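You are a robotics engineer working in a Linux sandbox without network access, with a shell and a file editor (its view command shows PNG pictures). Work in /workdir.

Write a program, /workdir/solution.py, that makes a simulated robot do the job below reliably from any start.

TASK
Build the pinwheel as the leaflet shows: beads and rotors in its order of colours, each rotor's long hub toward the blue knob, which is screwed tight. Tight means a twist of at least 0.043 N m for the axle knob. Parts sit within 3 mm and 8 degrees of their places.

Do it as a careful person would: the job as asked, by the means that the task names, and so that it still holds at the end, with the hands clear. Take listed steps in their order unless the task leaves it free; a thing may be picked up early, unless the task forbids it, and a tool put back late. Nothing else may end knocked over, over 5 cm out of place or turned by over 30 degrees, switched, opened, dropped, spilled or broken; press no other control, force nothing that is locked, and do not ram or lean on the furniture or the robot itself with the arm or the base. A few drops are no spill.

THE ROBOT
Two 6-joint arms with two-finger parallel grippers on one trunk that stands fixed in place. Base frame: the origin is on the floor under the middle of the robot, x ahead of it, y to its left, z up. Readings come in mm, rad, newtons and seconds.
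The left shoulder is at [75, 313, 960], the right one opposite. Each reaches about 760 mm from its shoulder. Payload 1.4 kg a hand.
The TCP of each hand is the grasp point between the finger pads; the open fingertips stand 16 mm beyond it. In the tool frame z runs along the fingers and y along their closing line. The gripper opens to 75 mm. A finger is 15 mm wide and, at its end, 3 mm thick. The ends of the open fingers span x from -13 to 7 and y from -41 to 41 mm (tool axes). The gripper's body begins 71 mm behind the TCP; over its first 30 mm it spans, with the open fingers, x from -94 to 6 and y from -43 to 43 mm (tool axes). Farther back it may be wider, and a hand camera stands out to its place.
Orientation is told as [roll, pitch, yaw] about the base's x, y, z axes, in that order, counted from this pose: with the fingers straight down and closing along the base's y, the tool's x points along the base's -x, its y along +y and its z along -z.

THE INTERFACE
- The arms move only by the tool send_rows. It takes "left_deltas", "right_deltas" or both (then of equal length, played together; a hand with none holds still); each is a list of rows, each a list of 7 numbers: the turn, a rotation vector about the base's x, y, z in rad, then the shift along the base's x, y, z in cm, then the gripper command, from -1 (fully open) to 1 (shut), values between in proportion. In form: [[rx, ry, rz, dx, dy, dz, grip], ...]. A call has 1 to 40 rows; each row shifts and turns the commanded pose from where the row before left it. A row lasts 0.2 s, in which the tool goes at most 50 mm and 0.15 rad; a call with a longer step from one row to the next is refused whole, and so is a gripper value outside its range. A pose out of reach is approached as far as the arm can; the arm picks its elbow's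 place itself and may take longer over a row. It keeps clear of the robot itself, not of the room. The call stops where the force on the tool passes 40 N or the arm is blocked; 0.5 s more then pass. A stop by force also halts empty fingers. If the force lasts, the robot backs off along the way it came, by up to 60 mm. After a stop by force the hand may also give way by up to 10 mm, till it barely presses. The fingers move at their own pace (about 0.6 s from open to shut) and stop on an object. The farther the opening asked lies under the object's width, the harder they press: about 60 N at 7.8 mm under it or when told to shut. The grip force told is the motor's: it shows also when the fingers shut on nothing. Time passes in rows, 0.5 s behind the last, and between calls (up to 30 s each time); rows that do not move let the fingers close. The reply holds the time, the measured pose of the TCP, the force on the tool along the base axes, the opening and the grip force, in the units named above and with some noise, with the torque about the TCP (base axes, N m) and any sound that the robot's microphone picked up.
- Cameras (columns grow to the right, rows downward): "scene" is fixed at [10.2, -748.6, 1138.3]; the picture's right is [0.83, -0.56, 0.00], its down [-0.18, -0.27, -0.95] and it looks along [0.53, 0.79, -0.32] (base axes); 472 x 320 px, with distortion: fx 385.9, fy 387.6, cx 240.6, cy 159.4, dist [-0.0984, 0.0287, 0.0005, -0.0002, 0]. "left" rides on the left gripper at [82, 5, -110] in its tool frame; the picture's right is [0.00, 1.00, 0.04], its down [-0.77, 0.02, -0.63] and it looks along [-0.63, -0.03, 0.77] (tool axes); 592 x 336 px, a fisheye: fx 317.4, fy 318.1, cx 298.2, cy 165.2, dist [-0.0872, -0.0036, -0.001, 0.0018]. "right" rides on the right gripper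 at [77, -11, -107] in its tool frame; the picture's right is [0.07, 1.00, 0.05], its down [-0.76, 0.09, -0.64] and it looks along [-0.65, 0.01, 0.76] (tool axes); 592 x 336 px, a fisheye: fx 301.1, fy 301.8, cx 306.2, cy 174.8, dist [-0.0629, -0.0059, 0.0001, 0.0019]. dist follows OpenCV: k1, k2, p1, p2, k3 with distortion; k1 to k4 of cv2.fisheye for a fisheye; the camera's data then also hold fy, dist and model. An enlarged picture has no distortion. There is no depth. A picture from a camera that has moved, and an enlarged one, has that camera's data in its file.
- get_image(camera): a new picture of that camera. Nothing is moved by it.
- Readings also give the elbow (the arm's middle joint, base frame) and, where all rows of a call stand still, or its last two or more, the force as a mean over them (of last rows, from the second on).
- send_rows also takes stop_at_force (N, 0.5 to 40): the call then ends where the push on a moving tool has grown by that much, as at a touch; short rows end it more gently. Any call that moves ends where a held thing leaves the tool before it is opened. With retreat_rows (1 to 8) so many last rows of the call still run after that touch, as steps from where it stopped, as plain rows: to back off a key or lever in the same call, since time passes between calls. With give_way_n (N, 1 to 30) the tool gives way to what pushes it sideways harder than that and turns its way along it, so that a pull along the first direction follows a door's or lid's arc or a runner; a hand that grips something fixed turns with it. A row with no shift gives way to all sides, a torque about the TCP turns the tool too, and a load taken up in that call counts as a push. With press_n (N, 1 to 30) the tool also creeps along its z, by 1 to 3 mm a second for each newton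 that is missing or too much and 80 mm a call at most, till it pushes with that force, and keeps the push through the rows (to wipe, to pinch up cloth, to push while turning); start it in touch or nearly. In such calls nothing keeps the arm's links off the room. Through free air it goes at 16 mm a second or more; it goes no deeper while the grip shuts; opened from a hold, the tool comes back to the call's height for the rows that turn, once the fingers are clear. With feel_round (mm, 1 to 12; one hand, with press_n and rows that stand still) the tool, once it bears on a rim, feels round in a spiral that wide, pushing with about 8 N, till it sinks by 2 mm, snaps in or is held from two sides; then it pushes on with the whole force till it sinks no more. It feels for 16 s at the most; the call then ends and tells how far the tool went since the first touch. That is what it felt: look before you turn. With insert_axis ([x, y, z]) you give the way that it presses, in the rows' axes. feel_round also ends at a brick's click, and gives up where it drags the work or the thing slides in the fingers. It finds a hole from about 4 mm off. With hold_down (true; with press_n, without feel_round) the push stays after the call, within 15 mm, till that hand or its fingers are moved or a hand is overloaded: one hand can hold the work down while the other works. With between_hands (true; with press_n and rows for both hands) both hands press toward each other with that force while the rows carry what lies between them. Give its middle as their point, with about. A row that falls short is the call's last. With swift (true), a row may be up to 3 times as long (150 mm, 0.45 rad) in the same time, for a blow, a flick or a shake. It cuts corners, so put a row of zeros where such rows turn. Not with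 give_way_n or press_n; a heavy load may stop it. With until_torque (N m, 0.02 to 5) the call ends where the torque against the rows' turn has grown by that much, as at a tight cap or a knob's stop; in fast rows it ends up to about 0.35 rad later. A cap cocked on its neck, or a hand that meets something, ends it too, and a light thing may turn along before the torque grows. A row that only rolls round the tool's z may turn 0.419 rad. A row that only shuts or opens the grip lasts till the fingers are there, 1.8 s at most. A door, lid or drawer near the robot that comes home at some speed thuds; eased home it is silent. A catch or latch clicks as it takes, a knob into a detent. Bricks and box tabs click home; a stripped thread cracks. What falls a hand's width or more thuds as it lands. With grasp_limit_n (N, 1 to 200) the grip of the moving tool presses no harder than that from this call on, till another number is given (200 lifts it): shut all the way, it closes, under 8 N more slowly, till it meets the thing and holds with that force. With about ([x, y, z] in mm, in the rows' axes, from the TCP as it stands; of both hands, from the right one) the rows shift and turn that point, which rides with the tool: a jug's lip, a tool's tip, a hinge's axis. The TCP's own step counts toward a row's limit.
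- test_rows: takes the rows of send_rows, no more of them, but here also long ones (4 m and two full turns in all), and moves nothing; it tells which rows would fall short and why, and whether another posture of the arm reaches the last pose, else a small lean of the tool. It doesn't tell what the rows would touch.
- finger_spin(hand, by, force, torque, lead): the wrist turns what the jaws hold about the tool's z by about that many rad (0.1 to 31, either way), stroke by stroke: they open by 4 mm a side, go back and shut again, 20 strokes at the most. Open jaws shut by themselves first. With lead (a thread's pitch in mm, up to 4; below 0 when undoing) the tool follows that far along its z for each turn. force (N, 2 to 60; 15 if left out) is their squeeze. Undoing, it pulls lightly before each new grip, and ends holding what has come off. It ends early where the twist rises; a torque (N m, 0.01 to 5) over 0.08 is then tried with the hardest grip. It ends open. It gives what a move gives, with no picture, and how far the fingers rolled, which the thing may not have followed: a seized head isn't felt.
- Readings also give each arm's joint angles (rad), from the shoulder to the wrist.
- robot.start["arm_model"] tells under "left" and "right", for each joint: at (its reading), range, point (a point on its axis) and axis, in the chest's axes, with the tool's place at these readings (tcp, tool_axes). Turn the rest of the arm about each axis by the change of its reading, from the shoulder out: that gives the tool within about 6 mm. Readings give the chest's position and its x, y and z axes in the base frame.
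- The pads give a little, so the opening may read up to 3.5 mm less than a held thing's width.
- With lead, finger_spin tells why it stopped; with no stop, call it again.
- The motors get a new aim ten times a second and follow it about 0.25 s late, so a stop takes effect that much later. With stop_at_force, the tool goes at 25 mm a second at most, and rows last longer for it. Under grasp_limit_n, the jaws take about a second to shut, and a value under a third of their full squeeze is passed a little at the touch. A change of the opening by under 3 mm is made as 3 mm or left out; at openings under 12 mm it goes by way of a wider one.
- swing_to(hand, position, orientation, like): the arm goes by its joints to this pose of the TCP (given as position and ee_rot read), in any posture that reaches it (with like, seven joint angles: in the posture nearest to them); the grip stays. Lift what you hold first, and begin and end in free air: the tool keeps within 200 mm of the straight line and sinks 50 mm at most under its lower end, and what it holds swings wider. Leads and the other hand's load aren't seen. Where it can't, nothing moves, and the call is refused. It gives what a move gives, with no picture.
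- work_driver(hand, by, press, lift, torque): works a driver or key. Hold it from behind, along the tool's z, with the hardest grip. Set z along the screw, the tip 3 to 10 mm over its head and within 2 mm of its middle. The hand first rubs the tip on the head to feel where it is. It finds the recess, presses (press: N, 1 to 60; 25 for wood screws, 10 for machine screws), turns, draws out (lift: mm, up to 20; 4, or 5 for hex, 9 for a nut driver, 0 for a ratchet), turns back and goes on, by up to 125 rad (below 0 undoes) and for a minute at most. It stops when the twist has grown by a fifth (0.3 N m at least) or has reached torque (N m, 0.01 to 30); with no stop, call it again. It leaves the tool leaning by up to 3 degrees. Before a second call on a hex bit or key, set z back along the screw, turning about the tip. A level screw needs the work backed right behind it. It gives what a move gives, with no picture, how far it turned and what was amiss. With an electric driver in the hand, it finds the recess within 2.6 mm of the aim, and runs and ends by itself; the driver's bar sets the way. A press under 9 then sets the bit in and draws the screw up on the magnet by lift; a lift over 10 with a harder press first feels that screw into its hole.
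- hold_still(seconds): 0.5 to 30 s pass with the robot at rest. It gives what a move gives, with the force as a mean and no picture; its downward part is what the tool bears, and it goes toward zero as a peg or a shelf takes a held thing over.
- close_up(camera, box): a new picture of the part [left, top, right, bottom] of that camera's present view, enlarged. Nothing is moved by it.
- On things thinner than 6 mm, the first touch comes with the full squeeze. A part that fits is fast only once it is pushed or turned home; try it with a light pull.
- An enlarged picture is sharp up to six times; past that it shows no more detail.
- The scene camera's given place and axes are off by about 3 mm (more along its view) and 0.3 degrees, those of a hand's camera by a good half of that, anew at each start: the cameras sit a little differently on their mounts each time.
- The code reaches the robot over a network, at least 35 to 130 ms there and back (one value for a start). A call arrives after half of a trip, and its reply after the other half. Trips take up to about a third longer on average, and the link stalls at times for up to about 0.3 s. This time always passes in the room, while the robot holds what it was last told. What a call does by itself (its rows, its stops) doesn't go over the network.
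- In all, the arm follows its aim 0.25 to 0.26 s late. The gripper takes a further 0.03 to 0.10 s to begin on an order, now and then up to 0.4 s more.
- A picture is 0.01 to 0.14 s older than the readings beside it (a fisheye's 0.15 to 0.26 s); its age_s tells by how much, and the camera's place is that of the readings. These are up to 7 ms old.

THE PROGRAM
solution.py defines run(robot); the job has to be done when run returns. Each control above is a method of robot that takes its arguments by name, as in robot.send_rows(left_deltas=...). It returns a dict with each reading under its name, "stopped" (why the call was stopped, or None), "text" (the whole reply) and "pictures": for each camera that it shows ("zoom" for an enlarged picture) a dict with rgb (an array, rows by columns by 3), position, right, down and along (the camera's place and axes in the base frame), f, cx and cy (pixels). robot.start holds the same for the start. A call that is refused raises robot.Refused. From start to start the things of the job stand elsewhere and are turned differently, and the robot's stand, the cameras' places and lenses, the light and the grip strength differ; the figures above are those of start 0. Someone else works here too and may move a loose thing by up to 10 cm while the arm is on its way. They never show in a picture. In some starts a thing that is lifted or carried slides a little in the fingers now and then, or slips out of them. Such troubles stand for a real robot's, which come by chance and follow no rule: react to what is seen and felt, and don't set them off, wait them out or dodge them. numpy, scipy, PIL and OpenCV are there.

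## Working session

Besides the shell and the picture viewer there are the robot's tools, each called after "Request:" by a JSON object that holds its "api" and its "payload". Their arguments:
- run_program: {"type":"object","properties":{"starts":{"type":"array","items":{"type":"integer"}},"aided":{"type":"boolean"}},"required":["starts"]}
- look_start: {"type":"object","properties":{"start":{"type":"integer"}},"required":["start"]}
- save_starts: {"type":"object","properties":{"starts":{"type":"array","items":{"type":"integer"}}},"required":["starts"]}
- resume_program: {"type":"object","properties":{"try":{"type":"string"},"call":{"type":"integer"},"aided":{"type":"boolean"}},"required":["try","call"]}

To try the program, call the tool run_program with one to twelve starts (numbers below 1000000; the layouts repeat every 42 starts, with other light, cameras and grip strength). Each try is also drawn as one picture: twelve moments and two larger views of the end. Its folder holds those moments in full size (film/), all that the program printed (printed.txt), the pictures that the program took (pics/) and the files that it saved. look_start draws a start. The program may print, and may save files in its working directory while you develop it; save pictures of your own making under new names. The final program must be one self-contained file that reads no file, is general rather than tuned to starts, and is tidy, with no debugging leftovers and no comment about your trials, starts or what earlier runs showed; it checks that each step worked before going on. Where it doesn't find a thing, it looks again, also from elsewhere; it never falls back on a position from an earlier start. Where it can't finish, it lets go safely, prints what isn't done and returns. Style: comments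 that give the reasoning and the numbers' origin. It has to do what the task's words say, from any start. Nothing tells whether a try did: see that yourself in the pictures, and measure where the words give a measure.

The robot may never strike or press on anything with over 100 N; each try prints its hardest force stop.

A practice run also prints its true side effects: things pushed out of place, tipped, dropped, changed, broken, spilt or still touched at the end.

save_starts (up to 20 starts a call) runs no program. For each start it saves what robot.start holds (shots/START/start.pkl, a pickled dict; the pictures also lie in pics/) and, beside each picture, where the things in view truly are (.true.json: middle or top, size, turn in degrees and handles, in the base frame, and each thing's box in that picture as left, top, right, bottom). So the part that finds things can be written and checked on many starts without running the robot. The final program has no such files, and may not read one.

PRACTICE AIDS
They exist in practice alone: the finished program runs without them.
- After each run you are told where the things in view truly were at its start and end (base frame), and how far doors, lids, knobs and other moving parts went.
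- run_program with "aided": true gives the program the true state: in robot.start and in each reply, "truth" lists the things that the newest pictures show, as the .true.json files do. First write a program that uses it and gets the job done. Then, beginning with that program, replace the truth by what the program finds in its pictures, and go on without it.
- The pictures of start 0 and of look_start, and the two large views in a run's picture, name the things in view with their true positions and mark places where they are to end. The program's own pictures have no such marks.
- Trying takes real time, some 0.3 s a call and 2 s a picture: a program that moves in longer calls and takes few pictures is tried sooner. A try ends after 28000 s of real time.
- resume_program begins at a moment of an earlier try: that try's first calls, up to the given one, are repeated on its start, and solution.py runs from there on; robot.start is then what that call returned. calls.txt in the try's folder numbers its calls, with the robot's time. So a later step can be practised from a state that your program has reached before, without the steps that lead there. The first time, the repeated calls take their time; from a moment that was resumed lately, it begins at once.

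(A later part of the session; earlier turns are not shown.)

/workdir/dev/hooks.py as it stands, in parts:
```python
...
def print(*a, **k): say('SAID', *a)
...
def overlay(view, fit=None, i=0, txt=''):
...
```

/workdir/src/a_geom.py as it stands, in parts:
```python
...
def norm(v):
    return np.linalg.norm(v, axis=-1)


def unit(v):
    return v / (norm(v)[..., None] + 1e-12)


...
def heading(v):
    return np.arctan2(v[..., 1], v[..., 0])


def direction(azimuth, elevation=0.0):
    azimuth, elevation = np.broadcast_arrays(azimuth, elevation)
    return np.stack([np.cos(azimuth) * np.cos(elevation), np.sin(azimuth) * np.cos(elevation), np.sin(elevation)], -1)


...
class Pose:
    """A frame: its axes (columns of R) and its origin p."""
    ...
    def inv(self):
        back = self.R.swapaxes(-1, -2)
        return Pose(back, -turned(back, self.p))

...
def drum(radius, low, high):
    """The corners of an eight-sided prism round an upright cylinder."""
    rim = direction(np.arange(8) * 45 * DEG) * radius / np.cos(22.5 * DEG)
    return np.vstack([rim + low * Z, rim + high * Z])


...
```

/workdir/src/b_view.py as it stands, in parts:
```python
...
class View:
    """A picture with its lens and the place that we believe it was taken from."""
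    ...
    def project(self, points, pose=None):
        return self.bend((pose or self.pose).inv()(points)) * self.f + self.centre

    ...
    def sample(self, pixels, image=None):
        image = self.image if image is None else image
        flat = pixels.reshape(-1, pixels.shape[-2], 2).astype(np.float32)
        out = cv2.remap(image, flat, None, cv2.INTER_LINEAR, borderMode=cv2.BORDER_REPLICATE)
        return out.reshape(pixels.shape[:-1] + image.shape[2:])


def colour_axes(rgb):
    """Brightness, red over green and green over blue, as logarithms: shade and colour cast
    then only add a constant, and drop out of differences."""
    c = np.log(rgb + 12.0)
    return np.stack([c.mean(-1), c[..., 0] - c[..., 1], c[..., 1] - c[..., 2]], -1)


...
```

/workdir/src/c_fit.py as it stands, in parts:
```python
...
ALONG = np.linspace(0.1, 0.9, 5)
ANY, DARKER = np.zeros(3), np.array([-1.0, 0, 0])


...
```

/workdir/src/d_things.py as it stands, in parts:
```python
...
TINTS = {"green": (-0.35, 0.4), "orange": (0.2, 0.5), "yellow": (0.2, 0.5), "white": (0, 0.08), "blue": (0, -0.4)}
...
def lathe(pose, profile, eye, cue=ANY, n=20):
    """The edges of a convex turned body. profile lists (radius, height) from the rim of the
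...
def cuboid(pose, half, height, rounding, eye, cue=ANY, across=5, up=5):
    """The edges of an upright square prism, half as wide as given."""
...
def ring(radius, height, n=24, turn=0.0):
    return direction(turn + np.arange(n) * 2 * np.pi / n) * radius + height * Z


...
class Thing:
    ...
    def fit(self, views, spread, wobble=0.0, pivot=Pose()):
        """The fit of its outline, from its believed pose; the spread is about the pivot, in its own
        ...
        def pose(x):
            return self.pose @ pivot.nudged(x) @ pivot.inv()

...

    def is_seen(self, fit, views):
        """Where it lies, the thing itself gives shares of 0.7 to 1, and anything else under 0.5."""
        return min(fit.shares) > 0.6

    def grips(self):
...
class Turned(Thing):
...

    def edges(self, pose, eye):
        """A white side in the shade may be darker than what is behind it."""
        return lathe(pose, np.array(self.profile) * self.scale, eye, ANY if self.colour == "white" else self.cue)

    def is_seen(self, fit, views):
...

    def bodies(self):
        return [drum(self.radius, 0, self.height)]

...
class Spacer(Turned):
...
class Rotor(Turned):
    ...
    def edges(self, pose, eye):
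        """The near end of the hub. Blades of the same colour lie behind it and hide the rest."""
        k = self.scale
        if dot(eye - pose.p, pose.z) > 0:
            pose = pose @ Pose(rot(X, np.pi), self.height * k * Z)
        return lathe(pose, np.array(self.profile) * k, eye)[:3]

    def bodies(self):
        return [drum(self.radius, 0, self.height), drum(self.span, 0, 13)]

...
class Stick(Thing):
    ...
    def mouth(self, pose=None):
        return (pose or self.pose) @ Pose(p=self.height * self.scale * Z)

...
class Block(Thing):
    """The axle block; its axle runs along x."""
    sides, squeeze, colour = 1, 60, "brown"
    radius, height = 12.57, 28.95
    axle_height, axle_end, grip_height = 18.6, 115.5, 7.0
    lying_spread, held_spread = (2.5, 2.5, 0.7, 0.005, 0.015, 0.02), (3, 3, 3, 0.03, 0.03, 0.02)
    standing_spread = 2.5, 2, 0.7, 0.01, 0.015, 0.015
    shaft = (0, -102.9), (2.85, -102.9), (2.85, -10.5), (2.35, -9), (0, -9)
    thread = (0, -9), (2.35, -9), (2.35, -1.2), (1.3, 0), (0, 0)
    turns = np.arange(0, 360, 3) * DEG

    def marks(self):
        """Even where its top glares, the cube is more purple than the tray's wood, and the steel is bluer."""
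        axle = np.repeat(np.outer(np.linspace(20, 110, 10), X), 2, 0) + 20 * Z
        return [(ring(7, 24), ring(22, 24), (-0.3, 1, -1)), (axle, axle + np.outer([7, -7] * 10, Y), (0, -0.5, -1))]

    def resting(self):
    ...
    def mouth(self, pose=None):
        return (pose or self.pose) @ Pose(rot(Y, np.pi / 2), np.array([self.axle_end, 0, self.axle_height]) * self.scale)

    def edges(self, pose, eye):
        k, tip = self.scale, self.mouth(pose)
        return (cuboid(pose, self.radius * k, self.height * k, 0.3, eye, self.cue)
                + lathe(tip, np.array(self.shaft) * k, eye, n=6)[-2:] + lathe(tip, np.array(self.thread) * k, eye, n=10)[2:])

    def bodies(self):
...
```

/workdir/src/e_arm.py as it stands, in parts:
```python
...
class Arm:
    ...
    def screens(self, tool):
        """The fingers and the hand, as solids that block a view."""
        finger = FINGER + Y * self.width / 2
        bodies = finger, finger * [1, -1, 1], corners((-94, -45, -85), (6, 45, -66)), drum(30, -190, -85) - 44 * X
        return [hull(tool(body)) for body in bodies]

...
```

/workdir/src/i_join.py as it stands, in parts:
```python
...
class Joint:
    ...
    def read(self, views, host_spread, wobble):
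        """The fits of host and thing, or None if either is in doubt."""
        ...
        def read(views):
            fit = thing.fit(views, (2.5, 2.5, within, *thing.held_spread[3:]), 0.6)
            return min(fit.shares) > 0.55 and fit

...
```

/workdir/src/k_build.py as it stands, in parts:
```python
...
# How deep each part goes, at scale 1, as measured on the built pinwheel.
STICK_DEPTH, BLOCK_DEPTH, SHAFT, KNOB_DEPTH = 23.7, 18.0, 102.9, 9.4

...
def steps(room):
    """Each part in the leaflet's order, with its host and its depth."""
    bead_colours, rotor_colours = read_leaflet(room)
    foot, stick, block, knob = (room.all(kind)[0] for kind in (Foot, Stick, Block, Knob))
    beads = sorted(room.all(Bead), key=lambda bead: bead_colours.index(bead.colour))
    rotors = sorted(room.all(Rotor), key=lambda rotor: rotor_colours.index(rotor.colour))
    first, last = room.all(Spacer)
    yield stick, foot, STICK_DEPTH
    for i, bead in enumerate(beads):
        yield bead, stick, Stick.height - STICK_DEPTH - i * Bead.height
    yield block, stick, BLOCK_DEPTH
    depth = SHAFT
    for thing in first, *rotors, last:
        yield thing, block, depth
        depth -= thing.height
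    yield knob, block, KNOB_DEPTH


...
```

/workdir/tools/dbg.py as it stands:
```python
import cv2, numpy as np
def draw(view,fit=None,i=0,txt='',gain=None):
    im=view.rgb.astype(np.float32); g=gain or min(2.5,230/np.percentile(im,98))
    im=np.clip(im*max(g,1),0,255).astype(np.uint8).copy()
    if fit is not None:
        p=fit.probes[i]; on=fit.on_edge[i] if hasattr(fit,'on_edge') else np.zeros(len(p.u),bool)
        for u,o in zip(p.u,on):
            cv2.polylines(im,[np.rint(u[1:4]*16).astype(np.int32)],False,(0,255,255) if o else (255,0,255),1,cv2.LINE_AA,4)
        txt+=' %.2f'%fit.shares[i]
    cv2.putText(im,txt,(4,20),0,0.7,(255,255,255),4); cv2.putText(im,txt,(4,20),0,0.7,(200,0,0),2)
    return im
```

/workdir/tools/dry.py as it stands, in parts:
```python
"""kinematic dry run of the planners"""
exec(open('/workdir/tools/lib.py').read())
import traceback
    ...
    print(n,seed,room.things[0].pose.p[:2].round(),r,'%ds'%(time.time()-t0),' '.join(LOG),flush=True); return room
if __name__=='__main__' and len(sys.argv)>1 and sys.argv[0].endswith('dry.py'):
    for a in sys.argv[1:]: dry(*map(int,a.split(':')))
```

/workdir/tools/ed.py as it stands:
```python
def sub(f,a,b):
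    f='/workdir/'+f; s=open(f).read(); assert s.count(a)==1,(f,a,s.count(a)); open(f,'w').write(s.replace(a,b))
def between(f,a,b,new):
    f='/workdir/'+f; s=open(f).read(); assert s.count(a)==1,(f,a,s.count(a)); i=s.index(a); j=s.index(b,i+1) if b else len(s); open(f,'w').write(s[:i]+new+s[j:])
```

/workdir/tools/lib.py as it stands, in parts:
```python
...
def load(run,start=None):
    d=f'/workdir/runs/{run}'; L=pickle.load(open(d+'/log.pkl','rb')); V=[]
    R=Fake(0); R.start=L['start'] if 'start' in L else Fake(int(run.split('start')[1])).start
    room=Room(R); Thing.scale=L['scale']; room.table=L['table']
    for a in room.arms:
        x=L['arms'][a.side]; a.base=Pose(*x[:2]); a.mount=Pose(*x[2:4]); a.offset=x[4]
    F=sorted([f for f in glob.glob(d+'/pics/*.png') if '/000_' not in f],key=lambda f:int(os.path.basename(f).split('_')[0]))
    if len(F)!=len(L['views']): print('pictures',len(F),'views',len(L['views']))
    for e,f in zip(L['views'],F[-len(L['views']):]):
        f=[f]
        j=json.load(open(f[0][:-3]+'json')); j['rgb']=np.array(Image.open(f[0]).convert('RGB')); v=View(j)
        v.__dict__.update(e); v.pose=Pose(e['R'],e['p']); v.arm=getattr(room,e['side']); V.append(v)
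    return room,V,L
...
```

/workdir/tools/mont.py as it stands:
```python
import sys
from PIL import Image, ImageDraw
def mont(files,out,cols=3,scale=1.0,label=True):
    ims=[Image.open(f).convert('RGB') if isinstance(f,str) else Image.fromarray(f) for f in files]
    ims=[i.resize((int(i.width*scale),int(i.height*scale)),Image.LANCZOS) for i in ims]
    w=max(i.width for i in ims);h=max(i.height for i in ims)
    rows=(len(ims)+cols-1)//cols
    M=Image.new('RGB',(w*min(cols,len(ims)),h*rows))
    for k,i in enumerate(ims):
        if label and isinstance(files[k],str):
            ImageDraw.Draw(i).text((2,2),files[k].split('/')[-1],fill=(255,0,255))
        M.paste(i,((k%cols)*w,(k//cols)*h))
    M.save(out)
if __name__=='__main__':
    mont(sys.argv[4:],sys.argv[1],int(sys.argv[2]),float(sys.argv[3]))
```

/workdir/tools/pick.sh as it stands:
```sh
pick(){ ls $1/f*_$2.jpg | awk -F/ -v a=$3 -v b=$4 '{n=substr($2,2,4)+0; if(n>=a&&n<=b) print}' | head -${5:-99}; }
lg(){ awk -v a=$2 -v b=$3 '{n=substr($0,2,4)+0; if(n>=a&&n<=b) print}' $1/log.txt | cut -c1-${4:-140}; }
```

View /tmp/m.jpg

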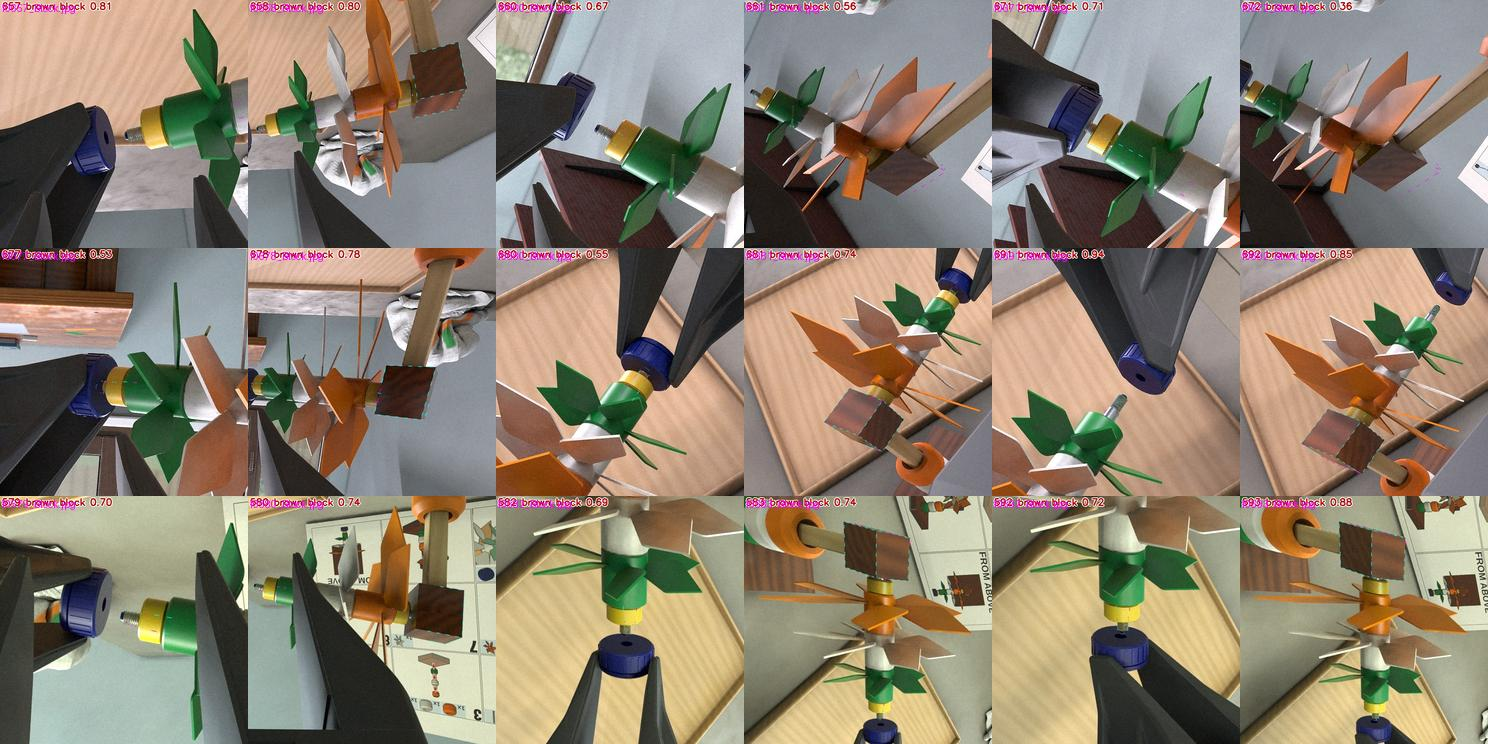

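```bash
cd /workdir/runs; grep -h "inspected" 048_*/log.txt | grep -v "bead\|stick\|block" | cut -c12-80 | awk '{$1=$1};1' | paste - - ; cd ..; cat > /tmp/pull.py <<'E'
exec(open('/workdir/tools/lib.py').read())
import re
def views(run):
    d='runs/'+run; L=pickle.load(open(d+'/log.pkl','rb')); Thing.scale=L['scale']; V={}
    F=sorted([f for f in glob.glob(d+'/pics/*.png') if '/000_' not in f],key=lambda f:int(os.path.basename(f).split('_')[0]))
    for e,f in zip(L['views'],F[-len(L['views']):]): V[e['n']]=(e,f)
    def get(n):
        e,f=V[n]; j=json.load(open(f[:-3]+'json')); j['rgb']=np.array(Image.open(f).convert('RGB')); v=View(j); v.pose=Pose(e['R'],e['p']); v.screens=e['screens']; v.n=n; v.fits=e['fits']; return v
    return V,get,L
if __name__=='__main__':
  ims=[]
  for run in ['042_start8','043_start10','044_start10','045_start10','046_start10','047_start10','048_start45','048_start53']:
    if not os.path.exists(f'runs/{run}/log.pkl') or not os.path.exists(f'runs/{run}/log.txt'): continue
    txt=open(f'runs/{run}/log.txt').read()
    if 'picked blue knob' not in txt: continue
    V,get,L=views(run)
    for m in re.finditer(r'\[ *(\d+) +\d+\]   deep (.*)',txt[txt.index('picked blue knob'):]):
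        n=int(m[1])-1; b=max(k for k in V if k<n)-1
        blk=Block(Pose(*V[b][0]['fits']['brown block'][:2])); sp=Spacer(blk.mouth()@Pose(p=-18*Z*Thing.scale)); sp.profile=[(0,0),*sp.profile[1:-1],(0,sp.height)]
        r=[]
        for k in b,n:
            v=get(k); v.screens=v.screens[:8]; f=sp.fit([v],(2,2,5,.03,.03,0)); r.append((blk.mouth().inv()(f.pose.p),f.share)); ims.append(overlay(v,f,0,str(k)))
        print(run,n,m[2],r,r[1][0][2]-r[0][0][2])
  cv2.imwrite('/tmp/m.jpg',np.vstack([np.hstack([cv2.resize(i,(300,300)) for i in (ims+[ims[0]*0]*5)[k:k+6]]) for k in range(0,len(ims),6)])[...,::-1])
E
python /tmp/pull.py
```

```text
inspected yellow spacer True [ -1.5 1. -98.9] want 103.2	inspected orange rotor True [ -1. 1.5 -88.5] want 93.4
(s, depth, within): r = _in(s, depth, within); say(' inspected', s.t	inspected yellow spacer True [ -1. 1.2 -101.3] want 102.2
inspected orange rotor True [ -2.3 1.2 -92.2] want 93.0	inspected white rotor True [ -2.4 -0.7 -65.8] want 67.6
inspected green rotor True [ -1.2 1.8 -40.6] want 42.1	(s, depth, within): r = _in(s, depth, within); say(' inspected', s.t
inspected yellow spacer True [ -1. -0.4 -95.9] want 99.5	inspected orange rotor True [ -0.8 -0.1 -90.2] want 90.9
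inspected white rotor True [ -0.9 0.6 -65.8] want 65.9	inspected green rotor True [ -1.2 1.3 -42.8] want 41.8
inspected yellow spacer True [ -0.8 -1. -19.5] want 17.3	inspected blue knob True [-0.7 1. -6.9] want 9.2
inspected yellow spacer True [ -1.6 -0.6 -77.2] want 80.8	inspected orange rotor True [ -0.4 -0.9 -91.2] want 92.6
inspected white rotor True [ -0.8 -1. -64.7] want 69.0	inspected green rotor True [ -1.6 -1.2 -37.9] want 42.5
inspected yellow spacer True [ -2.2 -0.6 -16.1] want 17.2	inspected blue knob False [-0.5 -4.1 -6.1] want 9.5
inspected yellow spacer True [ -0.1 -2.1 -102.2] want 102.0	inspected orange rotor True [ 0.4 0.2 -92.5] want 93.1
048_start45 671 [-3.3 -2.9  3.9] believed [-0.3 -0.7  5.7] [(array([ -0.1 ,   1.47, -13.36]), np.float64(0.8)), (array([ 0.  ,  1.74, -7.52]), np.float64(0.9333333333333333))] 5.835877752453541
048_start45 691 [ 3.  -0.5 11. ] believed [ 0.1 -1.1  5. ] [(array([ -0.  ,  -0.99, -16.45]), np.float64(0.6666666666666666)), (array([  1.35,  -0.55, -33.11]), np.float64(0.5333333333333333))] -16.652204641158562
048_start45 711 [-3.1  0.9 -1.8] believed [-2.  -0.8  3.4] [(array([ -3.08,  -3.83, -29.9 ]), np.float64(0.43333333333333335)), (array([ -4.17,  -2.44, -25.18]), np.float64(0.5333333333333333))] 4.720104087748723
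048_start53 592 [-2.6 -1.6  2.8] believed [-0.4  0.2  4. ] [(array([  0.88,  -1.44, -16.33]), np.float64(0.7)), (array([  1.17,  -1.54, -15.82]), np.float64(0.6333333333333333))] 0.5151400546473752
048_start53 611 [ 1.2  1.4 -3.3] believed [ 1.3 -0.6  4.1] [(array([  1.25,   0.1 , -16.42]), np.float64(0.6666666666666666)), (array([-0.09,  0.22, -7.58]), np.float64(0.16666666666666666))] 8.84080198198636
```

View /tmp/m.jpg

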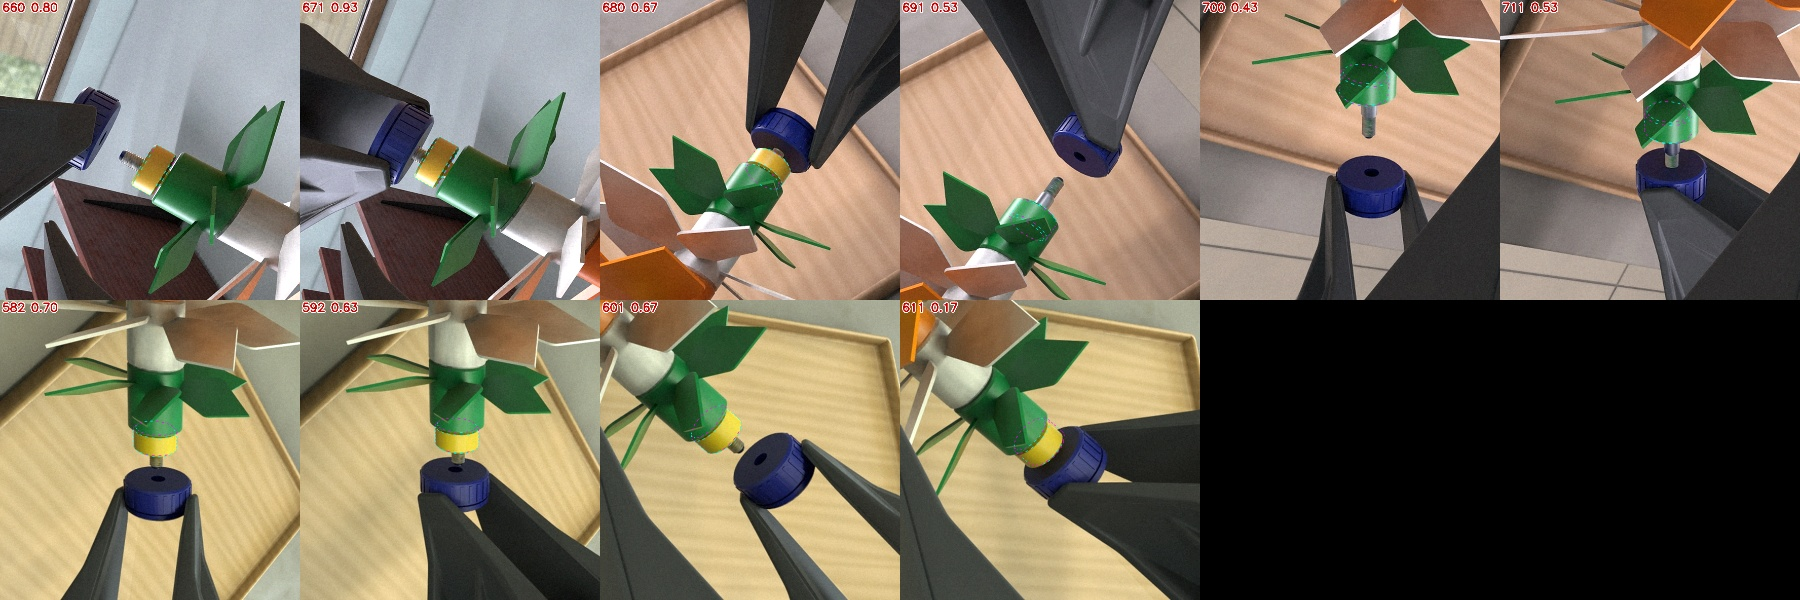

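```bash
cd /workdir/runs; source ../tools/pick.sh; python ../tools/mont.py /tmp/m.jpg 4 0.62 $(pick 048_start43 Block 80 130 4) $(pick 048_start47 Block 80 130 4); lg 048_start43 60 400 150 | head -8; lg 048_start47 60 400 150 | head -8
```

```text
[ 61  152] calibrated 1.0231
[ 99  229] find brown block False 8 [210.  222.4 744.9]
[163  367] find brown block False 10 [228.  176.7 749.9]
[180  403] find brown block False 2 [ 405.9 -153.5  744.9]
[203  455] find brown block False 8 [216.1   8.6 744.9]
[222  499] find brown block False 4 [ 502.  -129.6  744.9]
[222  499] Traceback (most recent call last):
[222  499] SAID The pinwheel isn't finished: not found: brown block. Fitted so far: nothing; all other parts are still to be fitted.
[ 61  157] calibrated 0.9845
[ 99  239] find brown block False 8 [605.9 233.1 741.5]
[164  384] find brown block False 10 [417.6 291.9 741.5]
[183  435] find brown block False 4 [378.1 -82.9 736.5]
[208  491] find brown block False 10 [273.4 247.4 736.5]
[225  535] find brown block False 2 [ 731.9 -264.8  736.5]
[225  535] Traceback (most recent call last):
[225  535] SAID The pinwheel isn't finished: not found: brown block. Fitted so far: nothing; all other parts are still to be fitted.
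```

View /tmp/m.jpg

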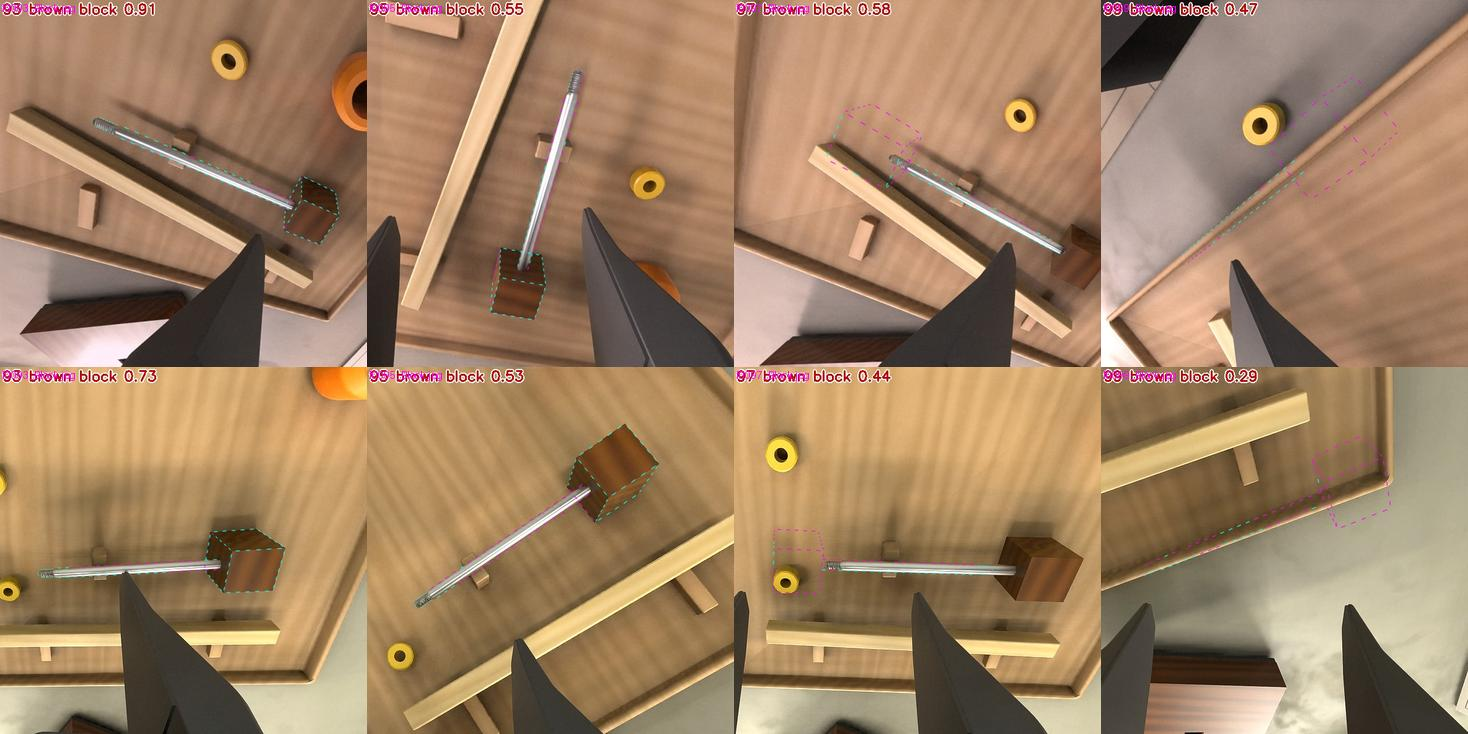

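```bash
cd /workdir && cat > /tmp/e.py <<'E'
exec(open('tools/ed.py').read())
f='src/d_things.py'
sub(f,'''        return (cuboid(pose, self.radius * k, self.height * k, 0.3, eye, self.cue)
                + lathe(tip, np.array(self.shaft) * k, eye, n=6)[-2:] + lathe(tip, np.array(self.thread) * k, eye, n=10)[2:])
''','''        shaft = np.array([(0, -self.bare), (2.85, -self.bare), (2.85, -10.5), (0, -10.5)])
        return (cuboid(pose, self.radius * k, self.height * k, 0.3, eye, self.cue) + lathe(tip, np.array(self.thread) * k, eye, n=10)[2:]
                + [(pieces, FAINT * seen, cue) for pieces, seen, cue in lathe(tip, shaft * k, eye)[2:]])
''')
sub(f,'''    def edges(self, pose, eye):
        k, tip = self.scale, self.mouth(pose)
''','''    def edges(self, pose, eye):
        """The polished shaft mirrors what is behind it."""
        k, tip = self.scale, self.mouth(pose)
''')
sub(f,'''    shaft = (0, -102.9), (2.85, -102.9), (2.85, -10.5), (2.35, -9), (0, -9)
''','''    bare = shaft = 102.9    # how much of the axle no part covers yet, and its whole length
''')
between(f,'''    def is_seen(self, fit, views):
        """Parts of one shape''','''    def bodies(self):
        return [drum(self.radius, 0, self.height)]''','''    def plugged(self):
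        """The same part as it looks on its host, which fills the bore."""
        part = copy.copy(self)
        part.profile = (0, 0), *self.profile[1:-1], (0, self.height)
        return part

    def is_seen(self, fit, views):
        """Parts of one shape differ in their colour only. Top or side may glare, but not both."""
        tints = []
        for view in views:
            facing = heading(fit.pose.inv()(view.pose.p)) + np.linspace(-0.9, 0.9, 24)
            for spots in ring(0.75 * self.radius, self.height), direction(facing) * self.radius + 0.7 * self.height * Z:
                tints.append(np.median(colour_axes(view.sample(view.project(fit.pose(spots * self.scale)))), 0)[1:])
        tint = max(tints, key=norm)
        return super().is_seen(fit, views) and min(TINTS.values(), key=lambda t: norm(t - tint)) == TINTS[self.colour]

''')
sub(f,'''        return lathe(pose, np.array(self.profile) * k, eye)[:3]
''','''        return lathe(pose, np.array(self.profile) * k, eye)[:3 if self.profile[0][0] else 2]
''')
f='src/c_fit.py'
sub(f,'''ANY, DARKER = np.zeros(3), np.array([-1.0, 0, 0])
''','''FAINT = 2
ANY, DARKER = np.zeros(3), np.array([-1.0, 0, 0])
''')
sub('src/k_build.py','STICK_DEPTH, BLOCK_DEPTH, SHAFT, KNOB_DEPTH = 23.7, 18.0, 102.9, 9.4','STICK_DEPTH, BLOCK_DEPTH, KNOB_DEPTH = 23.7, 18.0, 9.4')
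sub('src/k_build.py','depth = SHAFT','depth = Block.shaft')
E
cat tools/ed.py; python /tmp/e.py; cp /tmp/pull.py tools/views.py; cat > /tmp/blk.py <<'E'
__name__='x'; exec(open('/workdir/tools/views.py').read())
for d in sorted(glob.glob('runs/04[128]_*')):
    run=d[5:]
    if not os.path.exists(d+'/log.pkl'): continue
    V,get,L=views(run); r=[]
    for n,(e,f) in V.items():
        if 'brown block' in e['fits'] and e['fits']['brown block'][1][2]<L['table']+20:
            R,p,s=e['fits']['brown block']; fit=Block(Pose(R,p)).fit([get(n)],Block.lying_spread); r.append('%d:%.2f>%.2f'%(n,s,fit.share))
    print(run,*r)
E
python /tmp/blk.py
```

```text
def sub(f,a,b):
    f='/workdir/'+f; s=open(f).read(); assert s.count(a)==1,(f,a,s.count(a)); open(f,'w').write(s.replace(a,b))
def between(f,a,b,new):
    f='/workdir/'+f; s=open(f).read(); assert s.count(a)==1,(f,a,s.count(a)); i=s.index(a); j=s.index(b,i+1) if b else len(s); open(f,'w').write(s[:i]+new+s[j:])
041_start1 93:0.78>0.91 95:0.78>0.74
041_start11 92:0.55>0.54 94:0.55>0.40 96:0.73>0.63 98:0.73>0.91 301:0.85>0.98 318:0.88>0.90
041_start3 93:0.77>0.83 95:0.77>0.87 327:0.75>0.67
041_start5 93:0.72>0.91 95:0.72>0.87 97:0.48>0.35 99:0.56>0.43 101:0.48>0.42 103:0.48>0.47 163:0.75>0.87 165:0.75>0.94
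042_start0 98:0.79>0.96 100:0.79>0.91
042_start10 94:0.77>0.87 96:0.77>0.89
042_start8 90:0.56>0.96 92:0.56>0.79 94:0.58>0.37 96:0.28>0.25 152:0.40>0.07 154:0.76>0.96 156:0.76>0.87 440:0.85>0.83
048_start42 93:0.62>0.93 95:0.62>0.77 97:0.44>0.44 99:0.34>0.20 155:0.66>0.87 157:0.66>0.70 352:0.88>1.00 369:0.70>0.60
048_start43 93:0.73>0.98 95:0.73>0.68 97:0.58>0.43 99:0.47>0.00 155:0.66>0.91 157:0.66>0.70 159:0.29>0.19 161:0.51>0.39 163:0.30>0.20 180:0.45>0.24 197:0.72>0.85 199:0.72>0.77 201:0.47>0.28 203:0.25>0.30 220:0.26>0.21 222:0.26>0.40
048_start44 94:0.74>0.96 96:0.74>0.96 349:0.72>0.83
048_start45 90:0.72>0.83 92:0.72>0.87 297:0.73>0.97 310:0.93>1.00
048_start47 93:0.63>0.98 95:0.63>0.98 97:0.44>0.47 99:0.29>0.30 156:0.68>0.83 158:0.68>1.00 160:0.53>0.36 162:0.46>0.22 164:0.46>0.36 181:0.24>0.31 183:0.51>0.29 200:0.61>0.87 202:0.61>0.85 204:0.58>0.27 206:0.51>0.36 208:0.51>0.35 225:0.22>0.30
048_start52 93:0.73>0.89 95:0.73>0.81 471:0.88>1.00
048_start53 93:0.78>0.91 95:0.78>1.00 301:0.96>1.00 315:0.89>0.97
048_start54 96:0.79>0.85 98:0.79>0.89 384:0.74>0.90 395:0.83>0.90
```

```bash
cd /workdir && cat > /tmp/ins.py <<'E'
__name__='x'; exec(open('/workdir/tools/views.py').read())
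K={'bead':Bead,'spacer':Spacer,'rotor':Rotor,'knob':Knob}
for d in sorted(glob.glob('runs/04[28]_*')):
    run=d[5:]
    if not os.path.exists(d+'/log.pkl'): continue
    V,get,L=views(run); r=[]
    for n,(e,f) in V.items():
        if len(e['fits'])!=1: continue
        (name,(R,p,s)),=e['fits'].items(); c,k=name.split()
        if k not in K or p[2]<L['table']+25: continue
        t=K[k](Pose(R,p),c).plugged(); v=get(n); fit=t.fit([v],(1.5,1.5,1.5,.03,.03,0)); sh=fit.share; fit.shares=[1]; r.append('%d%s%s:%d>%d%s'%(n,c[0],k[0],s*100,sh*100,'' if t.is_seen(fit,[v]) else '!'))
    print(run,*r)
E
python /tmp/ins.py
```

```text
042_start0
042_start10
042_start8 348gb:89>85 350gb:89>94 402wb:93>92 404wb:93>90 436ob:96>100 438ob:96>98 525ys:87>96 527ys:87>100 563or:63>62 565or:63>87 603wr:70>100 605wr:70>100 648gr:60>100 650gr:60>100 781ys:53>71 783ys:55>26 785ys:55>17 787ys:62>51 789ys:62>65 792ys:70>60 794ys:70>67 919bk:70>100 921bk:70>100
048_start42 267gb:92>88 269gb:92>88 305wb:94>98 307wb:94>98 348ob:88>98 350ob:88>84 490ys:67>88 492ys:67>80 529or:63>100 531or:63>100 603wr:52>87 605wr:59>87 607wr:55>100 609wr:59>88 611wr:59>100 614wr:53>100 616wr:50>85 618wr:50>100 620wr:56>100 622wr:50>100
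048_start43
048_start44 270gb:87>92 272gb:87>86 308wb:92>90 310wb:92>94 344ob:84>82 346ob:84>78 447ys:58>56 449ys:58>66 488or:69>75 490or:56>85 492or:53>100 494or:69>83 531wr:57>62 533wr:57>85 570gr:58>85 572gr:58>100 626ys:47>42 628ys:45>46 630ys:50>51 632ys:54>69 634ys:54>29 637ys:58>74 639ys:51>42 641ys:62>85 643ys:51>74 645ys:62>26
048_start45 218gb:91>88 220gb:91>84 255wb:98>94 257wb:98>100 293ob:94>92 295ob:94>96 412ys:75>76 414ys:75>100 456or:60>85 458or:60>100 511wr:55>85 513wr:55>100 515wr:48>100 517wr:52>100 519wr:48>71 522wr:58>100 524wr:54>75 526wr:53>100 528wr:53>83 530wr:58>100 569gr:56>100 571gr:56>100 624ys:50>48 626ys:42>23 628ys:57>73 630ys:50>52 632ys:50>22 635ys:75>73 637ys:66>42 639ys:66>88 641ys:75>77 787bk:98>100 789bk:98>100
048_start47
048_start52 394gb:92>86 396gb:92>94 430wb:93>100 432wb:93>90 466ob:94>85 468ob:94>100
048_start53 222gb:94>96 224gb:94>92 260wb:96>87 262wb:96>100 297ob:93>83 299ob:93>96 391ys:83>100 393ys:83>96 428or:65>100 430or:65>100 462wr:62>100 464wr:62>83 509gr:58>100 511gr:58>100 563ys:59>53 565ys:59>50 694bk:97>97 696bk:97>100
048_start54 299gb:92>96 301gb:92>78 339wb:90>88 341wb:90>88 379ob:97>96 381ob:97>98 471ys:67>61 473ys:67>88 539or:58>87 541or:58>87
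```

```bash
cd /workdir && cat > /tmp/e.py <<'E'
exec(open('tools/ed.py').read())
f='src/d_things.py'
sub(f,'''        """The same part as it looks on its host, which fills the bore."""
        part = copy.copy(self)
        part.profile = (0, 0), *self.profile[1:-1], (0, self.height)
''','''        """The same part as it looks on its host: its bore filled, and other colours behind it."""
        part = copy.copy(self)
        part.profile, part.cue = ((0, 0), *self.profile[1:-1], (0, self.height)), ANY
''')
sub(f,'''        """Where it lies, the thing itself gives shares of 0.7 to 1, and anything else under 0.5."""
        return min(fit.shares) > 0.6
''','''        """The thing itself gives shares of 0.6 to 1, and anything else hardly 0.5."""
        return fit.share > 0.55 and min(fit.shares) > 0.45
''')
E
python /tmp/e.py; sed -i "s/if k not in K or/if k!='spacer' or/; s/fit.shares=\[1\];/fit.shares=[1]; fit.share=1;/" /tmp/ins.py; python /tmp/ins.py
cat > /tmp/reg.py <<'E'
__name__='x'; exec(open('/workdir/tools/views.py').read())
for run,b,n in (('048_start45',660,671),('048_start53',582,592),('048_start53',601,611),('048_start45',700,711)):
    V,get,L=views(run); goal=Block(Pose(*V[b][0]['fits']['brown block'][:2])).mouth(); before,after=get(b),get(n)
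    across=unit(np.cross(goal.z,goal.p-before.pose.p))
    def grid(a,b): return np.array([i*goal.z+j*across for i in a for j in b])
    patch=goal.p+grid(range(-28,-7),range(-9,10)); shifts=grid(np.arange(-8,14,.5),np.arange(-6,6.1,.5))
    diff=colour_axes(after.sample(after.project(patch+shifts[:,None])))-colour_axes(before.sample(before.project(patch)))
    c=norm(diff[...,1:]).mean(1); s=shifts[c.argmin()]
    sp=Spacer(goal@Pose(p=-18*Z*Thing.scale)).plugged(); r=[]
    for v in before,after: v.screens=v.screens[:8]; f=sp.fit([v],(2,2,5,.03,.03,0)); r.append((goal.inv()(f.pose.p)[2].round(1),f.share.round(2)))
    print(run,n,s@goal.z,s@across,c.min(),c[abs((shifts-s)@goal.z)>3].min(),r)
E
python /tmp/reg.py
```

```text
042_start0
042_start10
042_start8 525ys:87>96 527ys:87>100 781ys:53>82 783ys:55>100 785ys:55>100 787ys:62>88 789ys:62>86 792ys:70>92 794ys:70>89
048_start42 490ys:67>100 492ys:67>96
048_start43
048_start44 447ys:58>100 449ys:58>92 626ys:47>100 628ys:45>96 630ys:50>100 632ys:54>76 634ys:54>100 637ys:58>85 639ys:51>100 641ys:62>88 643ys:51>100 645ys:62>96
048_start45 412ys:75>92 414ys:75>100 624ys:50>100 626ys:42>100 628ys:57>96 630ys:50>96 632ys:50>100 635ys:75>84 637ys:66>100 639ys:66>92 641ys:75>81
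048_start47
048_start52
048_start53 391ys:83>100 393ys:83>96 563ys:59>100 565ys:59>100
048_start54 471ys:67>96 473ys:67>96
048_start45 671 6.0000000000000036 1.5091201071781003e-16 0.08485 0.21817935 [(np.float64(-13.4), np.float64(0.83)), (np.float64(-8.0), np.float64(0.87))]
048_start53 592 0.49999999999999994 -0.4999999999999964 0.08350081 0.27438813 [(np.float64(-16.5), np.float64(0.73)), (np.float64(-15.6), np.float64(0.63))]
048_start53 611 9.000000000000002 0.49999999999999606 0.10982546 0.28370044 [(np.float64(-16.3), np.float64(0.77)), (np.float64(-8.0), np.float64(0.47))]
048_start45 711 5.000000000000003 1.4999999999999887 0.1622906 0.24874114 [(np.float64(-26.2), np.float64(0.63)), (np.float64(-21.8), np.float64(0.73))]
```

```bash
cd /workdir && cat src/g_calibrate.py; cd runs; source ../tools/pick.sh; lg 048_start54 474 700 170
```

```text
# ---------------------------------------------------------------- calibration
# The hands are read some degrees and up to 30 mm off, and the fits leave half a millimetre.
# So both cameras first look at the foot from many postures. That gives each arm's errors, the
# foot's place and the kit's scale, all in one frame in which the table is level.

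class Calibration:
    # What is expected beforehand. Per arm: shift and turn of its base, the same of its camera's
    # mount, zero errors of five joints. Then the foot's place, its turn and the kit's scale.
    ARM = [10, 8, 3, 0.015, 0.015, 0.02, 1.5, 1.5, 2, 0.004, 0.004, 0.004, 0.03, 0.03, 0.05, 0.05, 0.05]
    PRIOR = np.array(ARM + ARM + [50, 50, 30, 0.2, 0.03])

    def __init__(self, room, foot):
        self.room, self.foot, self.first = room, foot, foot.pose
        self.x, self.doubt = np.zeros(len(self.PRIOR)), np.eye(len(self.PRIOR))
        self.sights = []    # each a view and the foot's pose in its camera's frame, at scale 1

    def adopt(self, x):
        x = x * self.PRIOR
        self.room.left.set_errors(x[:17])
        self.room.right.set_errors(x[17:34])
        self.foot.pose = self.first.stepped(np.r_[x[34:37], 0, 0, x[37]])
        Thing.scale = 1 + x[38]
        self.room.table = self.foot.pose.p[2] - Foot.height * Thing.scale

    def expected(self, views):
        arm = views[0].arm
        camera = arm.tool(arm.true(np.array([v.read for v in views]), np.array([v.slack for v in views]))) @ arm.mount
        seen = camera.inv() @ self.foot.pose
        return Pose(seen.R, seen.p / Thing.scale)

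    def misfit(self, x):
        self.adopt(x)
        misses = []
        for arm in self.room.arms:
            mine = [s for s in self.sights if s[0].arm is arm]
            if mine:
                seen = Pose([s[1].R for s in mine], [s[1].p for s in mine])
                misses.append(self.expected([s[0] for s in mine]).step_to(seen) / [0.5, 0.5, 0.6, 0.003, 0.003, 0.002])
        return np.vstack(misses)

    def add(self, view, pose):
        seen = view.pose.inv() @ squared_with(pose, self.foot.pose)
        self.sights.append((view, Pose(seen.R, seen.p / Thing.scale)))
        result = least_squares(lambda x: np.r_[self.misfit(x).ravel(), x], self.x, loss="soft_l1", f_scale=2, max_nfev=12)
        self.x, self.doubt = result.x, np.linalg.inv(result.jac.T @ result.jac)
        self.adopt(self.x)

    def sight(self, arm):
        """Looks for the foot as widely as the doubt that is left calls for."""
        guesses = []
        for x in [*RANDOM.multivariate_normal(self.x, self.doubt, 20), self.x]:
            self.adopt(x)
            guesses.append((arm.pose @ arm.mount).inv() @ self.foot.pose)
        spread = np.std([Pose().step_to(guesses[-1].inv() @ g) for g in guesses], 0) + [1, 1, 1, 0.005, 0.005, 0.005]
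        view = self.room.picture(arm, self.foot.points(), [self.foot], 8 + 2.5 * spread[:3].max())
        guess = self.foot.pose
        if spread[:3].max() > 6:
            guess = Pose(guess.R, [*foot_places(view, self.room.table), guess.p][0])
        fit = fit_foot(view, [guess], np.minimum(spread, [6, 6, 12, 0.06, 0.06, 0.06]))
        if fit:
            self.add(view, fit.pose)

    def tour(self, arm, count, stride, margin):
        """Sights from postures as unlike those so far as the room allows."""
        n = 5000
        ways = direction(RANDOM.uniform(-np.pi, np.pi, n), np.arcsin(RANDOM.uniform(0.45, 1, n)))
        q, _ = self.room.viewpoints(arm, self.foot.points(), ways, RANDOM.uniform(200, 400, n), [self.foot])
        q = q[norm(q - arm.q) < max(stride, np.percentile(norm(q - arm.q), 3))]
        q = q[self.room.gauge(arm)(q) > margin]
        visited = [arm.true(view.read, view.slack) for view, _ in self.sights if view.arm is arm]
        stops = []
        for _ in range(min(count, len(q))):
            stops.append(q[norm(q[:, None] - np.array(visited + stops)).min(1).argmax()])
        while stops:
            if self.room.go_to_first(arm, [stops.pop(int(norm(stops - arm.q).argmin()))], margin) is not None:
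                self.sight(arm)


def squared_with(pose, other):
    """The pose of a square thing, turned by whole quarters to agree best with the other."""
    return max((pose @ Pose(rot(Z, k * np.pi / 2)) for k in range(4)), key=lambda p: p.x @ other.x)


def foot_places(view, table):
    """Where the foot may be, on that part of the table where both arms can work."""
    foot = Foot(Pose())
    found = Map([view], (200, -400), (800, 400), 4).matches(foot.marks(), foot.turns, table)
    return [(pose @ foot.resting()).p for score, pose in found if score > 0.3]


def fit_foot(view, guesses, spread):
    fit = max((Foot(guess).fit([view], spread) for guess in guesses), key=lambda f: f.score)
    fit = Foot(fit.pose).fit([view], [2, 2, 4, 0.02, 0.02, 0.02])
    # A true fit lays over 80 % of the outline on edges, a false one under 60 %.
    return fit if fit.share > 0.72 and fit.count > 40 else None


def feet_in_sight(room, arm, table):
    """Close-ups from where the camera is, each with what may be the foot's pose."""
    for place in foot_places(room.picture(arm, without=room.things), table)[:3]:
        view = room.picture(arm, place + drum(95, -30, 0), room.things)
        fit = fit_foot(view, [Pose(rot(Z, turn * DEG), place) for turn in range(0, 90, 15)], [8, 8, 20, 0.07, 0.07, 0.1])
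        if fit and angle_between(fit.pose.z, Z) < 10 * DEG:
            yield view, fit.pose


def foot_sights(room, arm):
    """Nothing is known of the table yet, so the arm stays high."""
    for yaw, pitch in ((35, 1.5), (25, 1.3), (50, 1.5), (10, 1.5), (45, 1.2), (65, 1.3), (-10, 1.3)):
        room.make_way(arm)
        room.go(arm, np.array([-arm.outward * yaw * DEG, 0.1, 1.4, pitch, 0, 0]))
        # Any likely height will do to lay out the picture; the fit finds the distance from the size.
        yield from feet_in_sight(room, arm, arm.stand.p[2] - 180)


def find_foot(room):
    """A sight by each camera. Uncalibrated, they agree within 45 mm if both are of the foot."""
    for left in foot_sights(room, room.left):
        for right in foot_sights(room, room.right):
            if norm(left[1].p - right[1].p) < 80:
                return left, right
    raise Trouble("the foot wasn't found")


def calibrate(room):
    room.rest()
    first = find_foot(room)
    seen = first[0][1]
    foot = Foot(Pose(rot(Z, heading(seen.x)), seen.p))
    room.things, room.built = [foot], [foot]
    calibration = Calibration(room, foot)
    for view, pose in first:
        calibration.add(view, pose)
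    # Until they are surveyed: low things anywhere on the table, and the leaflet behind the foot.
    behind = [(x, y, z) for y in (-600, 600) for x, z in ((10, 0), (120, 250), (900, 0), (900, 250))]
    room.unknown = [room.layer(50), hull(foot.pose.p + behind)]
    for arm in room.arms:   # a resting arm is less in the other's way when it is turned outward
        arm.rest[0] = arm.outward * np.clip((room.elbow_room(arm) - 420) / 330, 0, 0.3)
    room.rest()
    for arm in room.arms:
        calibration.tour(arm, 3, 1.3, 45)
        calibration.tour(arm, 9, 9.0, 30)
        room.go(arm, arm.rest)
        if sum(view.arm is arm for view, _ in calibration.sights) < 8:
            raise Trouble(f"the {arm.side} camera doesn't see the foot well enough to calibrate its arm")


def follow_foot(room):
    """If the foot has been moved, all that is built has gone with it."""
    foot = room.built[0]
    for arm in room.arms:
        room.make_way(arm)
        if room.look_from(arm, foot.points(), direction(heading(arm.stand.p - foot.pose.p), 55 * DEG), 0.3, 330, room.built, 40):
            for _, pose in feet_in_sight(room, arm, room.table):
                step = foot.pose.step_to(squared_with(pose, foot.pose)) * [1, 1, 0, 0, 0, 1]
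                move = foot.pose.stepped(step) @ foot.pose.inv()
                for thing in room.built:
                    thing.pose = move @ thing.pose
                return
[488  973] picked orange rotor right [-7.2 -0.  30.2] [ 0.6 -0.  -0.8] w 18.0 19.2 cost 1.0
[495  996] SAID the orange rotor isn't where it was; starting that step afresh
[507 1020] found again orange rotor [412.7 149.7 745.1] z[ 8.  8. 99.] was [422.6 145.  742.3] z[  0.   0. 100.]
[514 1035] picked orange rotor left [ 4.4  0.  29.9] [-0.4  0.  -0.9] w 17.3 19.2 cost 2.7
[522 1053]   measured host [-0.7 -0.3 -0.2] [-0.4  0.2 -0. ] grasp [-0.  -0.2  0.4] [ 0.2 -0.2  0.1]
[530 1062]   glance [ 1.  -0.6 -4.5] believed [ 1.2 -0.1 -4.2]
[533 1066]   deep [  0.2  -1.7 -17.2] believed [ -0.3   0.3 -15.9]
[541 1090]   inspected orange rotor True [  0.4   0.2 -92.5] want 93.1
[541 1090] CHECKPOINT s7
[552 1114] picked white rotor right [-8.  -0.  28.5] [ 0.7 -0.  -0.8] w 17.3 19.2 cost 14.9
[561 1136] SAID the white rotor isn't seen at the brown block; starting that step afresh
[572 1168] SAID the white rotor isn't where it was; starting that step afresh
[584 1197] found again white rotor [ 423.5 -415.8  742.3] z[  0.  -0. 100.] was [ 419.5 -408.1  742.3] z[  0.   0. 100.]
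[591 1213] picked white rotor right [-8.9 -0.  28.4] [ 0.7 -0.  -0.7] w 18.0 19.2 cost 10.8
[597 1228] SAID the white rotor isn't seen at the brown block; starting that step afresh
[617 1273] picked white rotor right [-9.1 -0.  28.3] [ 0.7  0.  -0.7] w 18.0 19.2 cost 12.7
[623 1287] SAID the white rotor isn't seen at the brown block; starting that step afresh
[640 1328] picked white rotor right [-10.3  -0.   27.8] [ 0.7 -0.  -0.7] w 18.0 19.2 cost 15.8
[645 1340] SAID the white rotor isn't seen at the brown block; starting that step afresh
[656 1372] SAID the white rotor isn't where it was; starting that step afresh
[668 1398] found again white rotor [ 427.2 -352.6  742.9] z[ -0.  -1. 100.] was [ 424.  -347.8  742.3] z[  0.   0. 100.]
[668 1398] Traceback (most recent call last):
[668 1398] SAID The pinwheel isn't finished: the white rotor couldn't be fitted. Fitted so far: wooden stick, green bead, white bead, orange bead, brown block, yellow spa
[669 1403] real 1738 s, cpu 79 s
```

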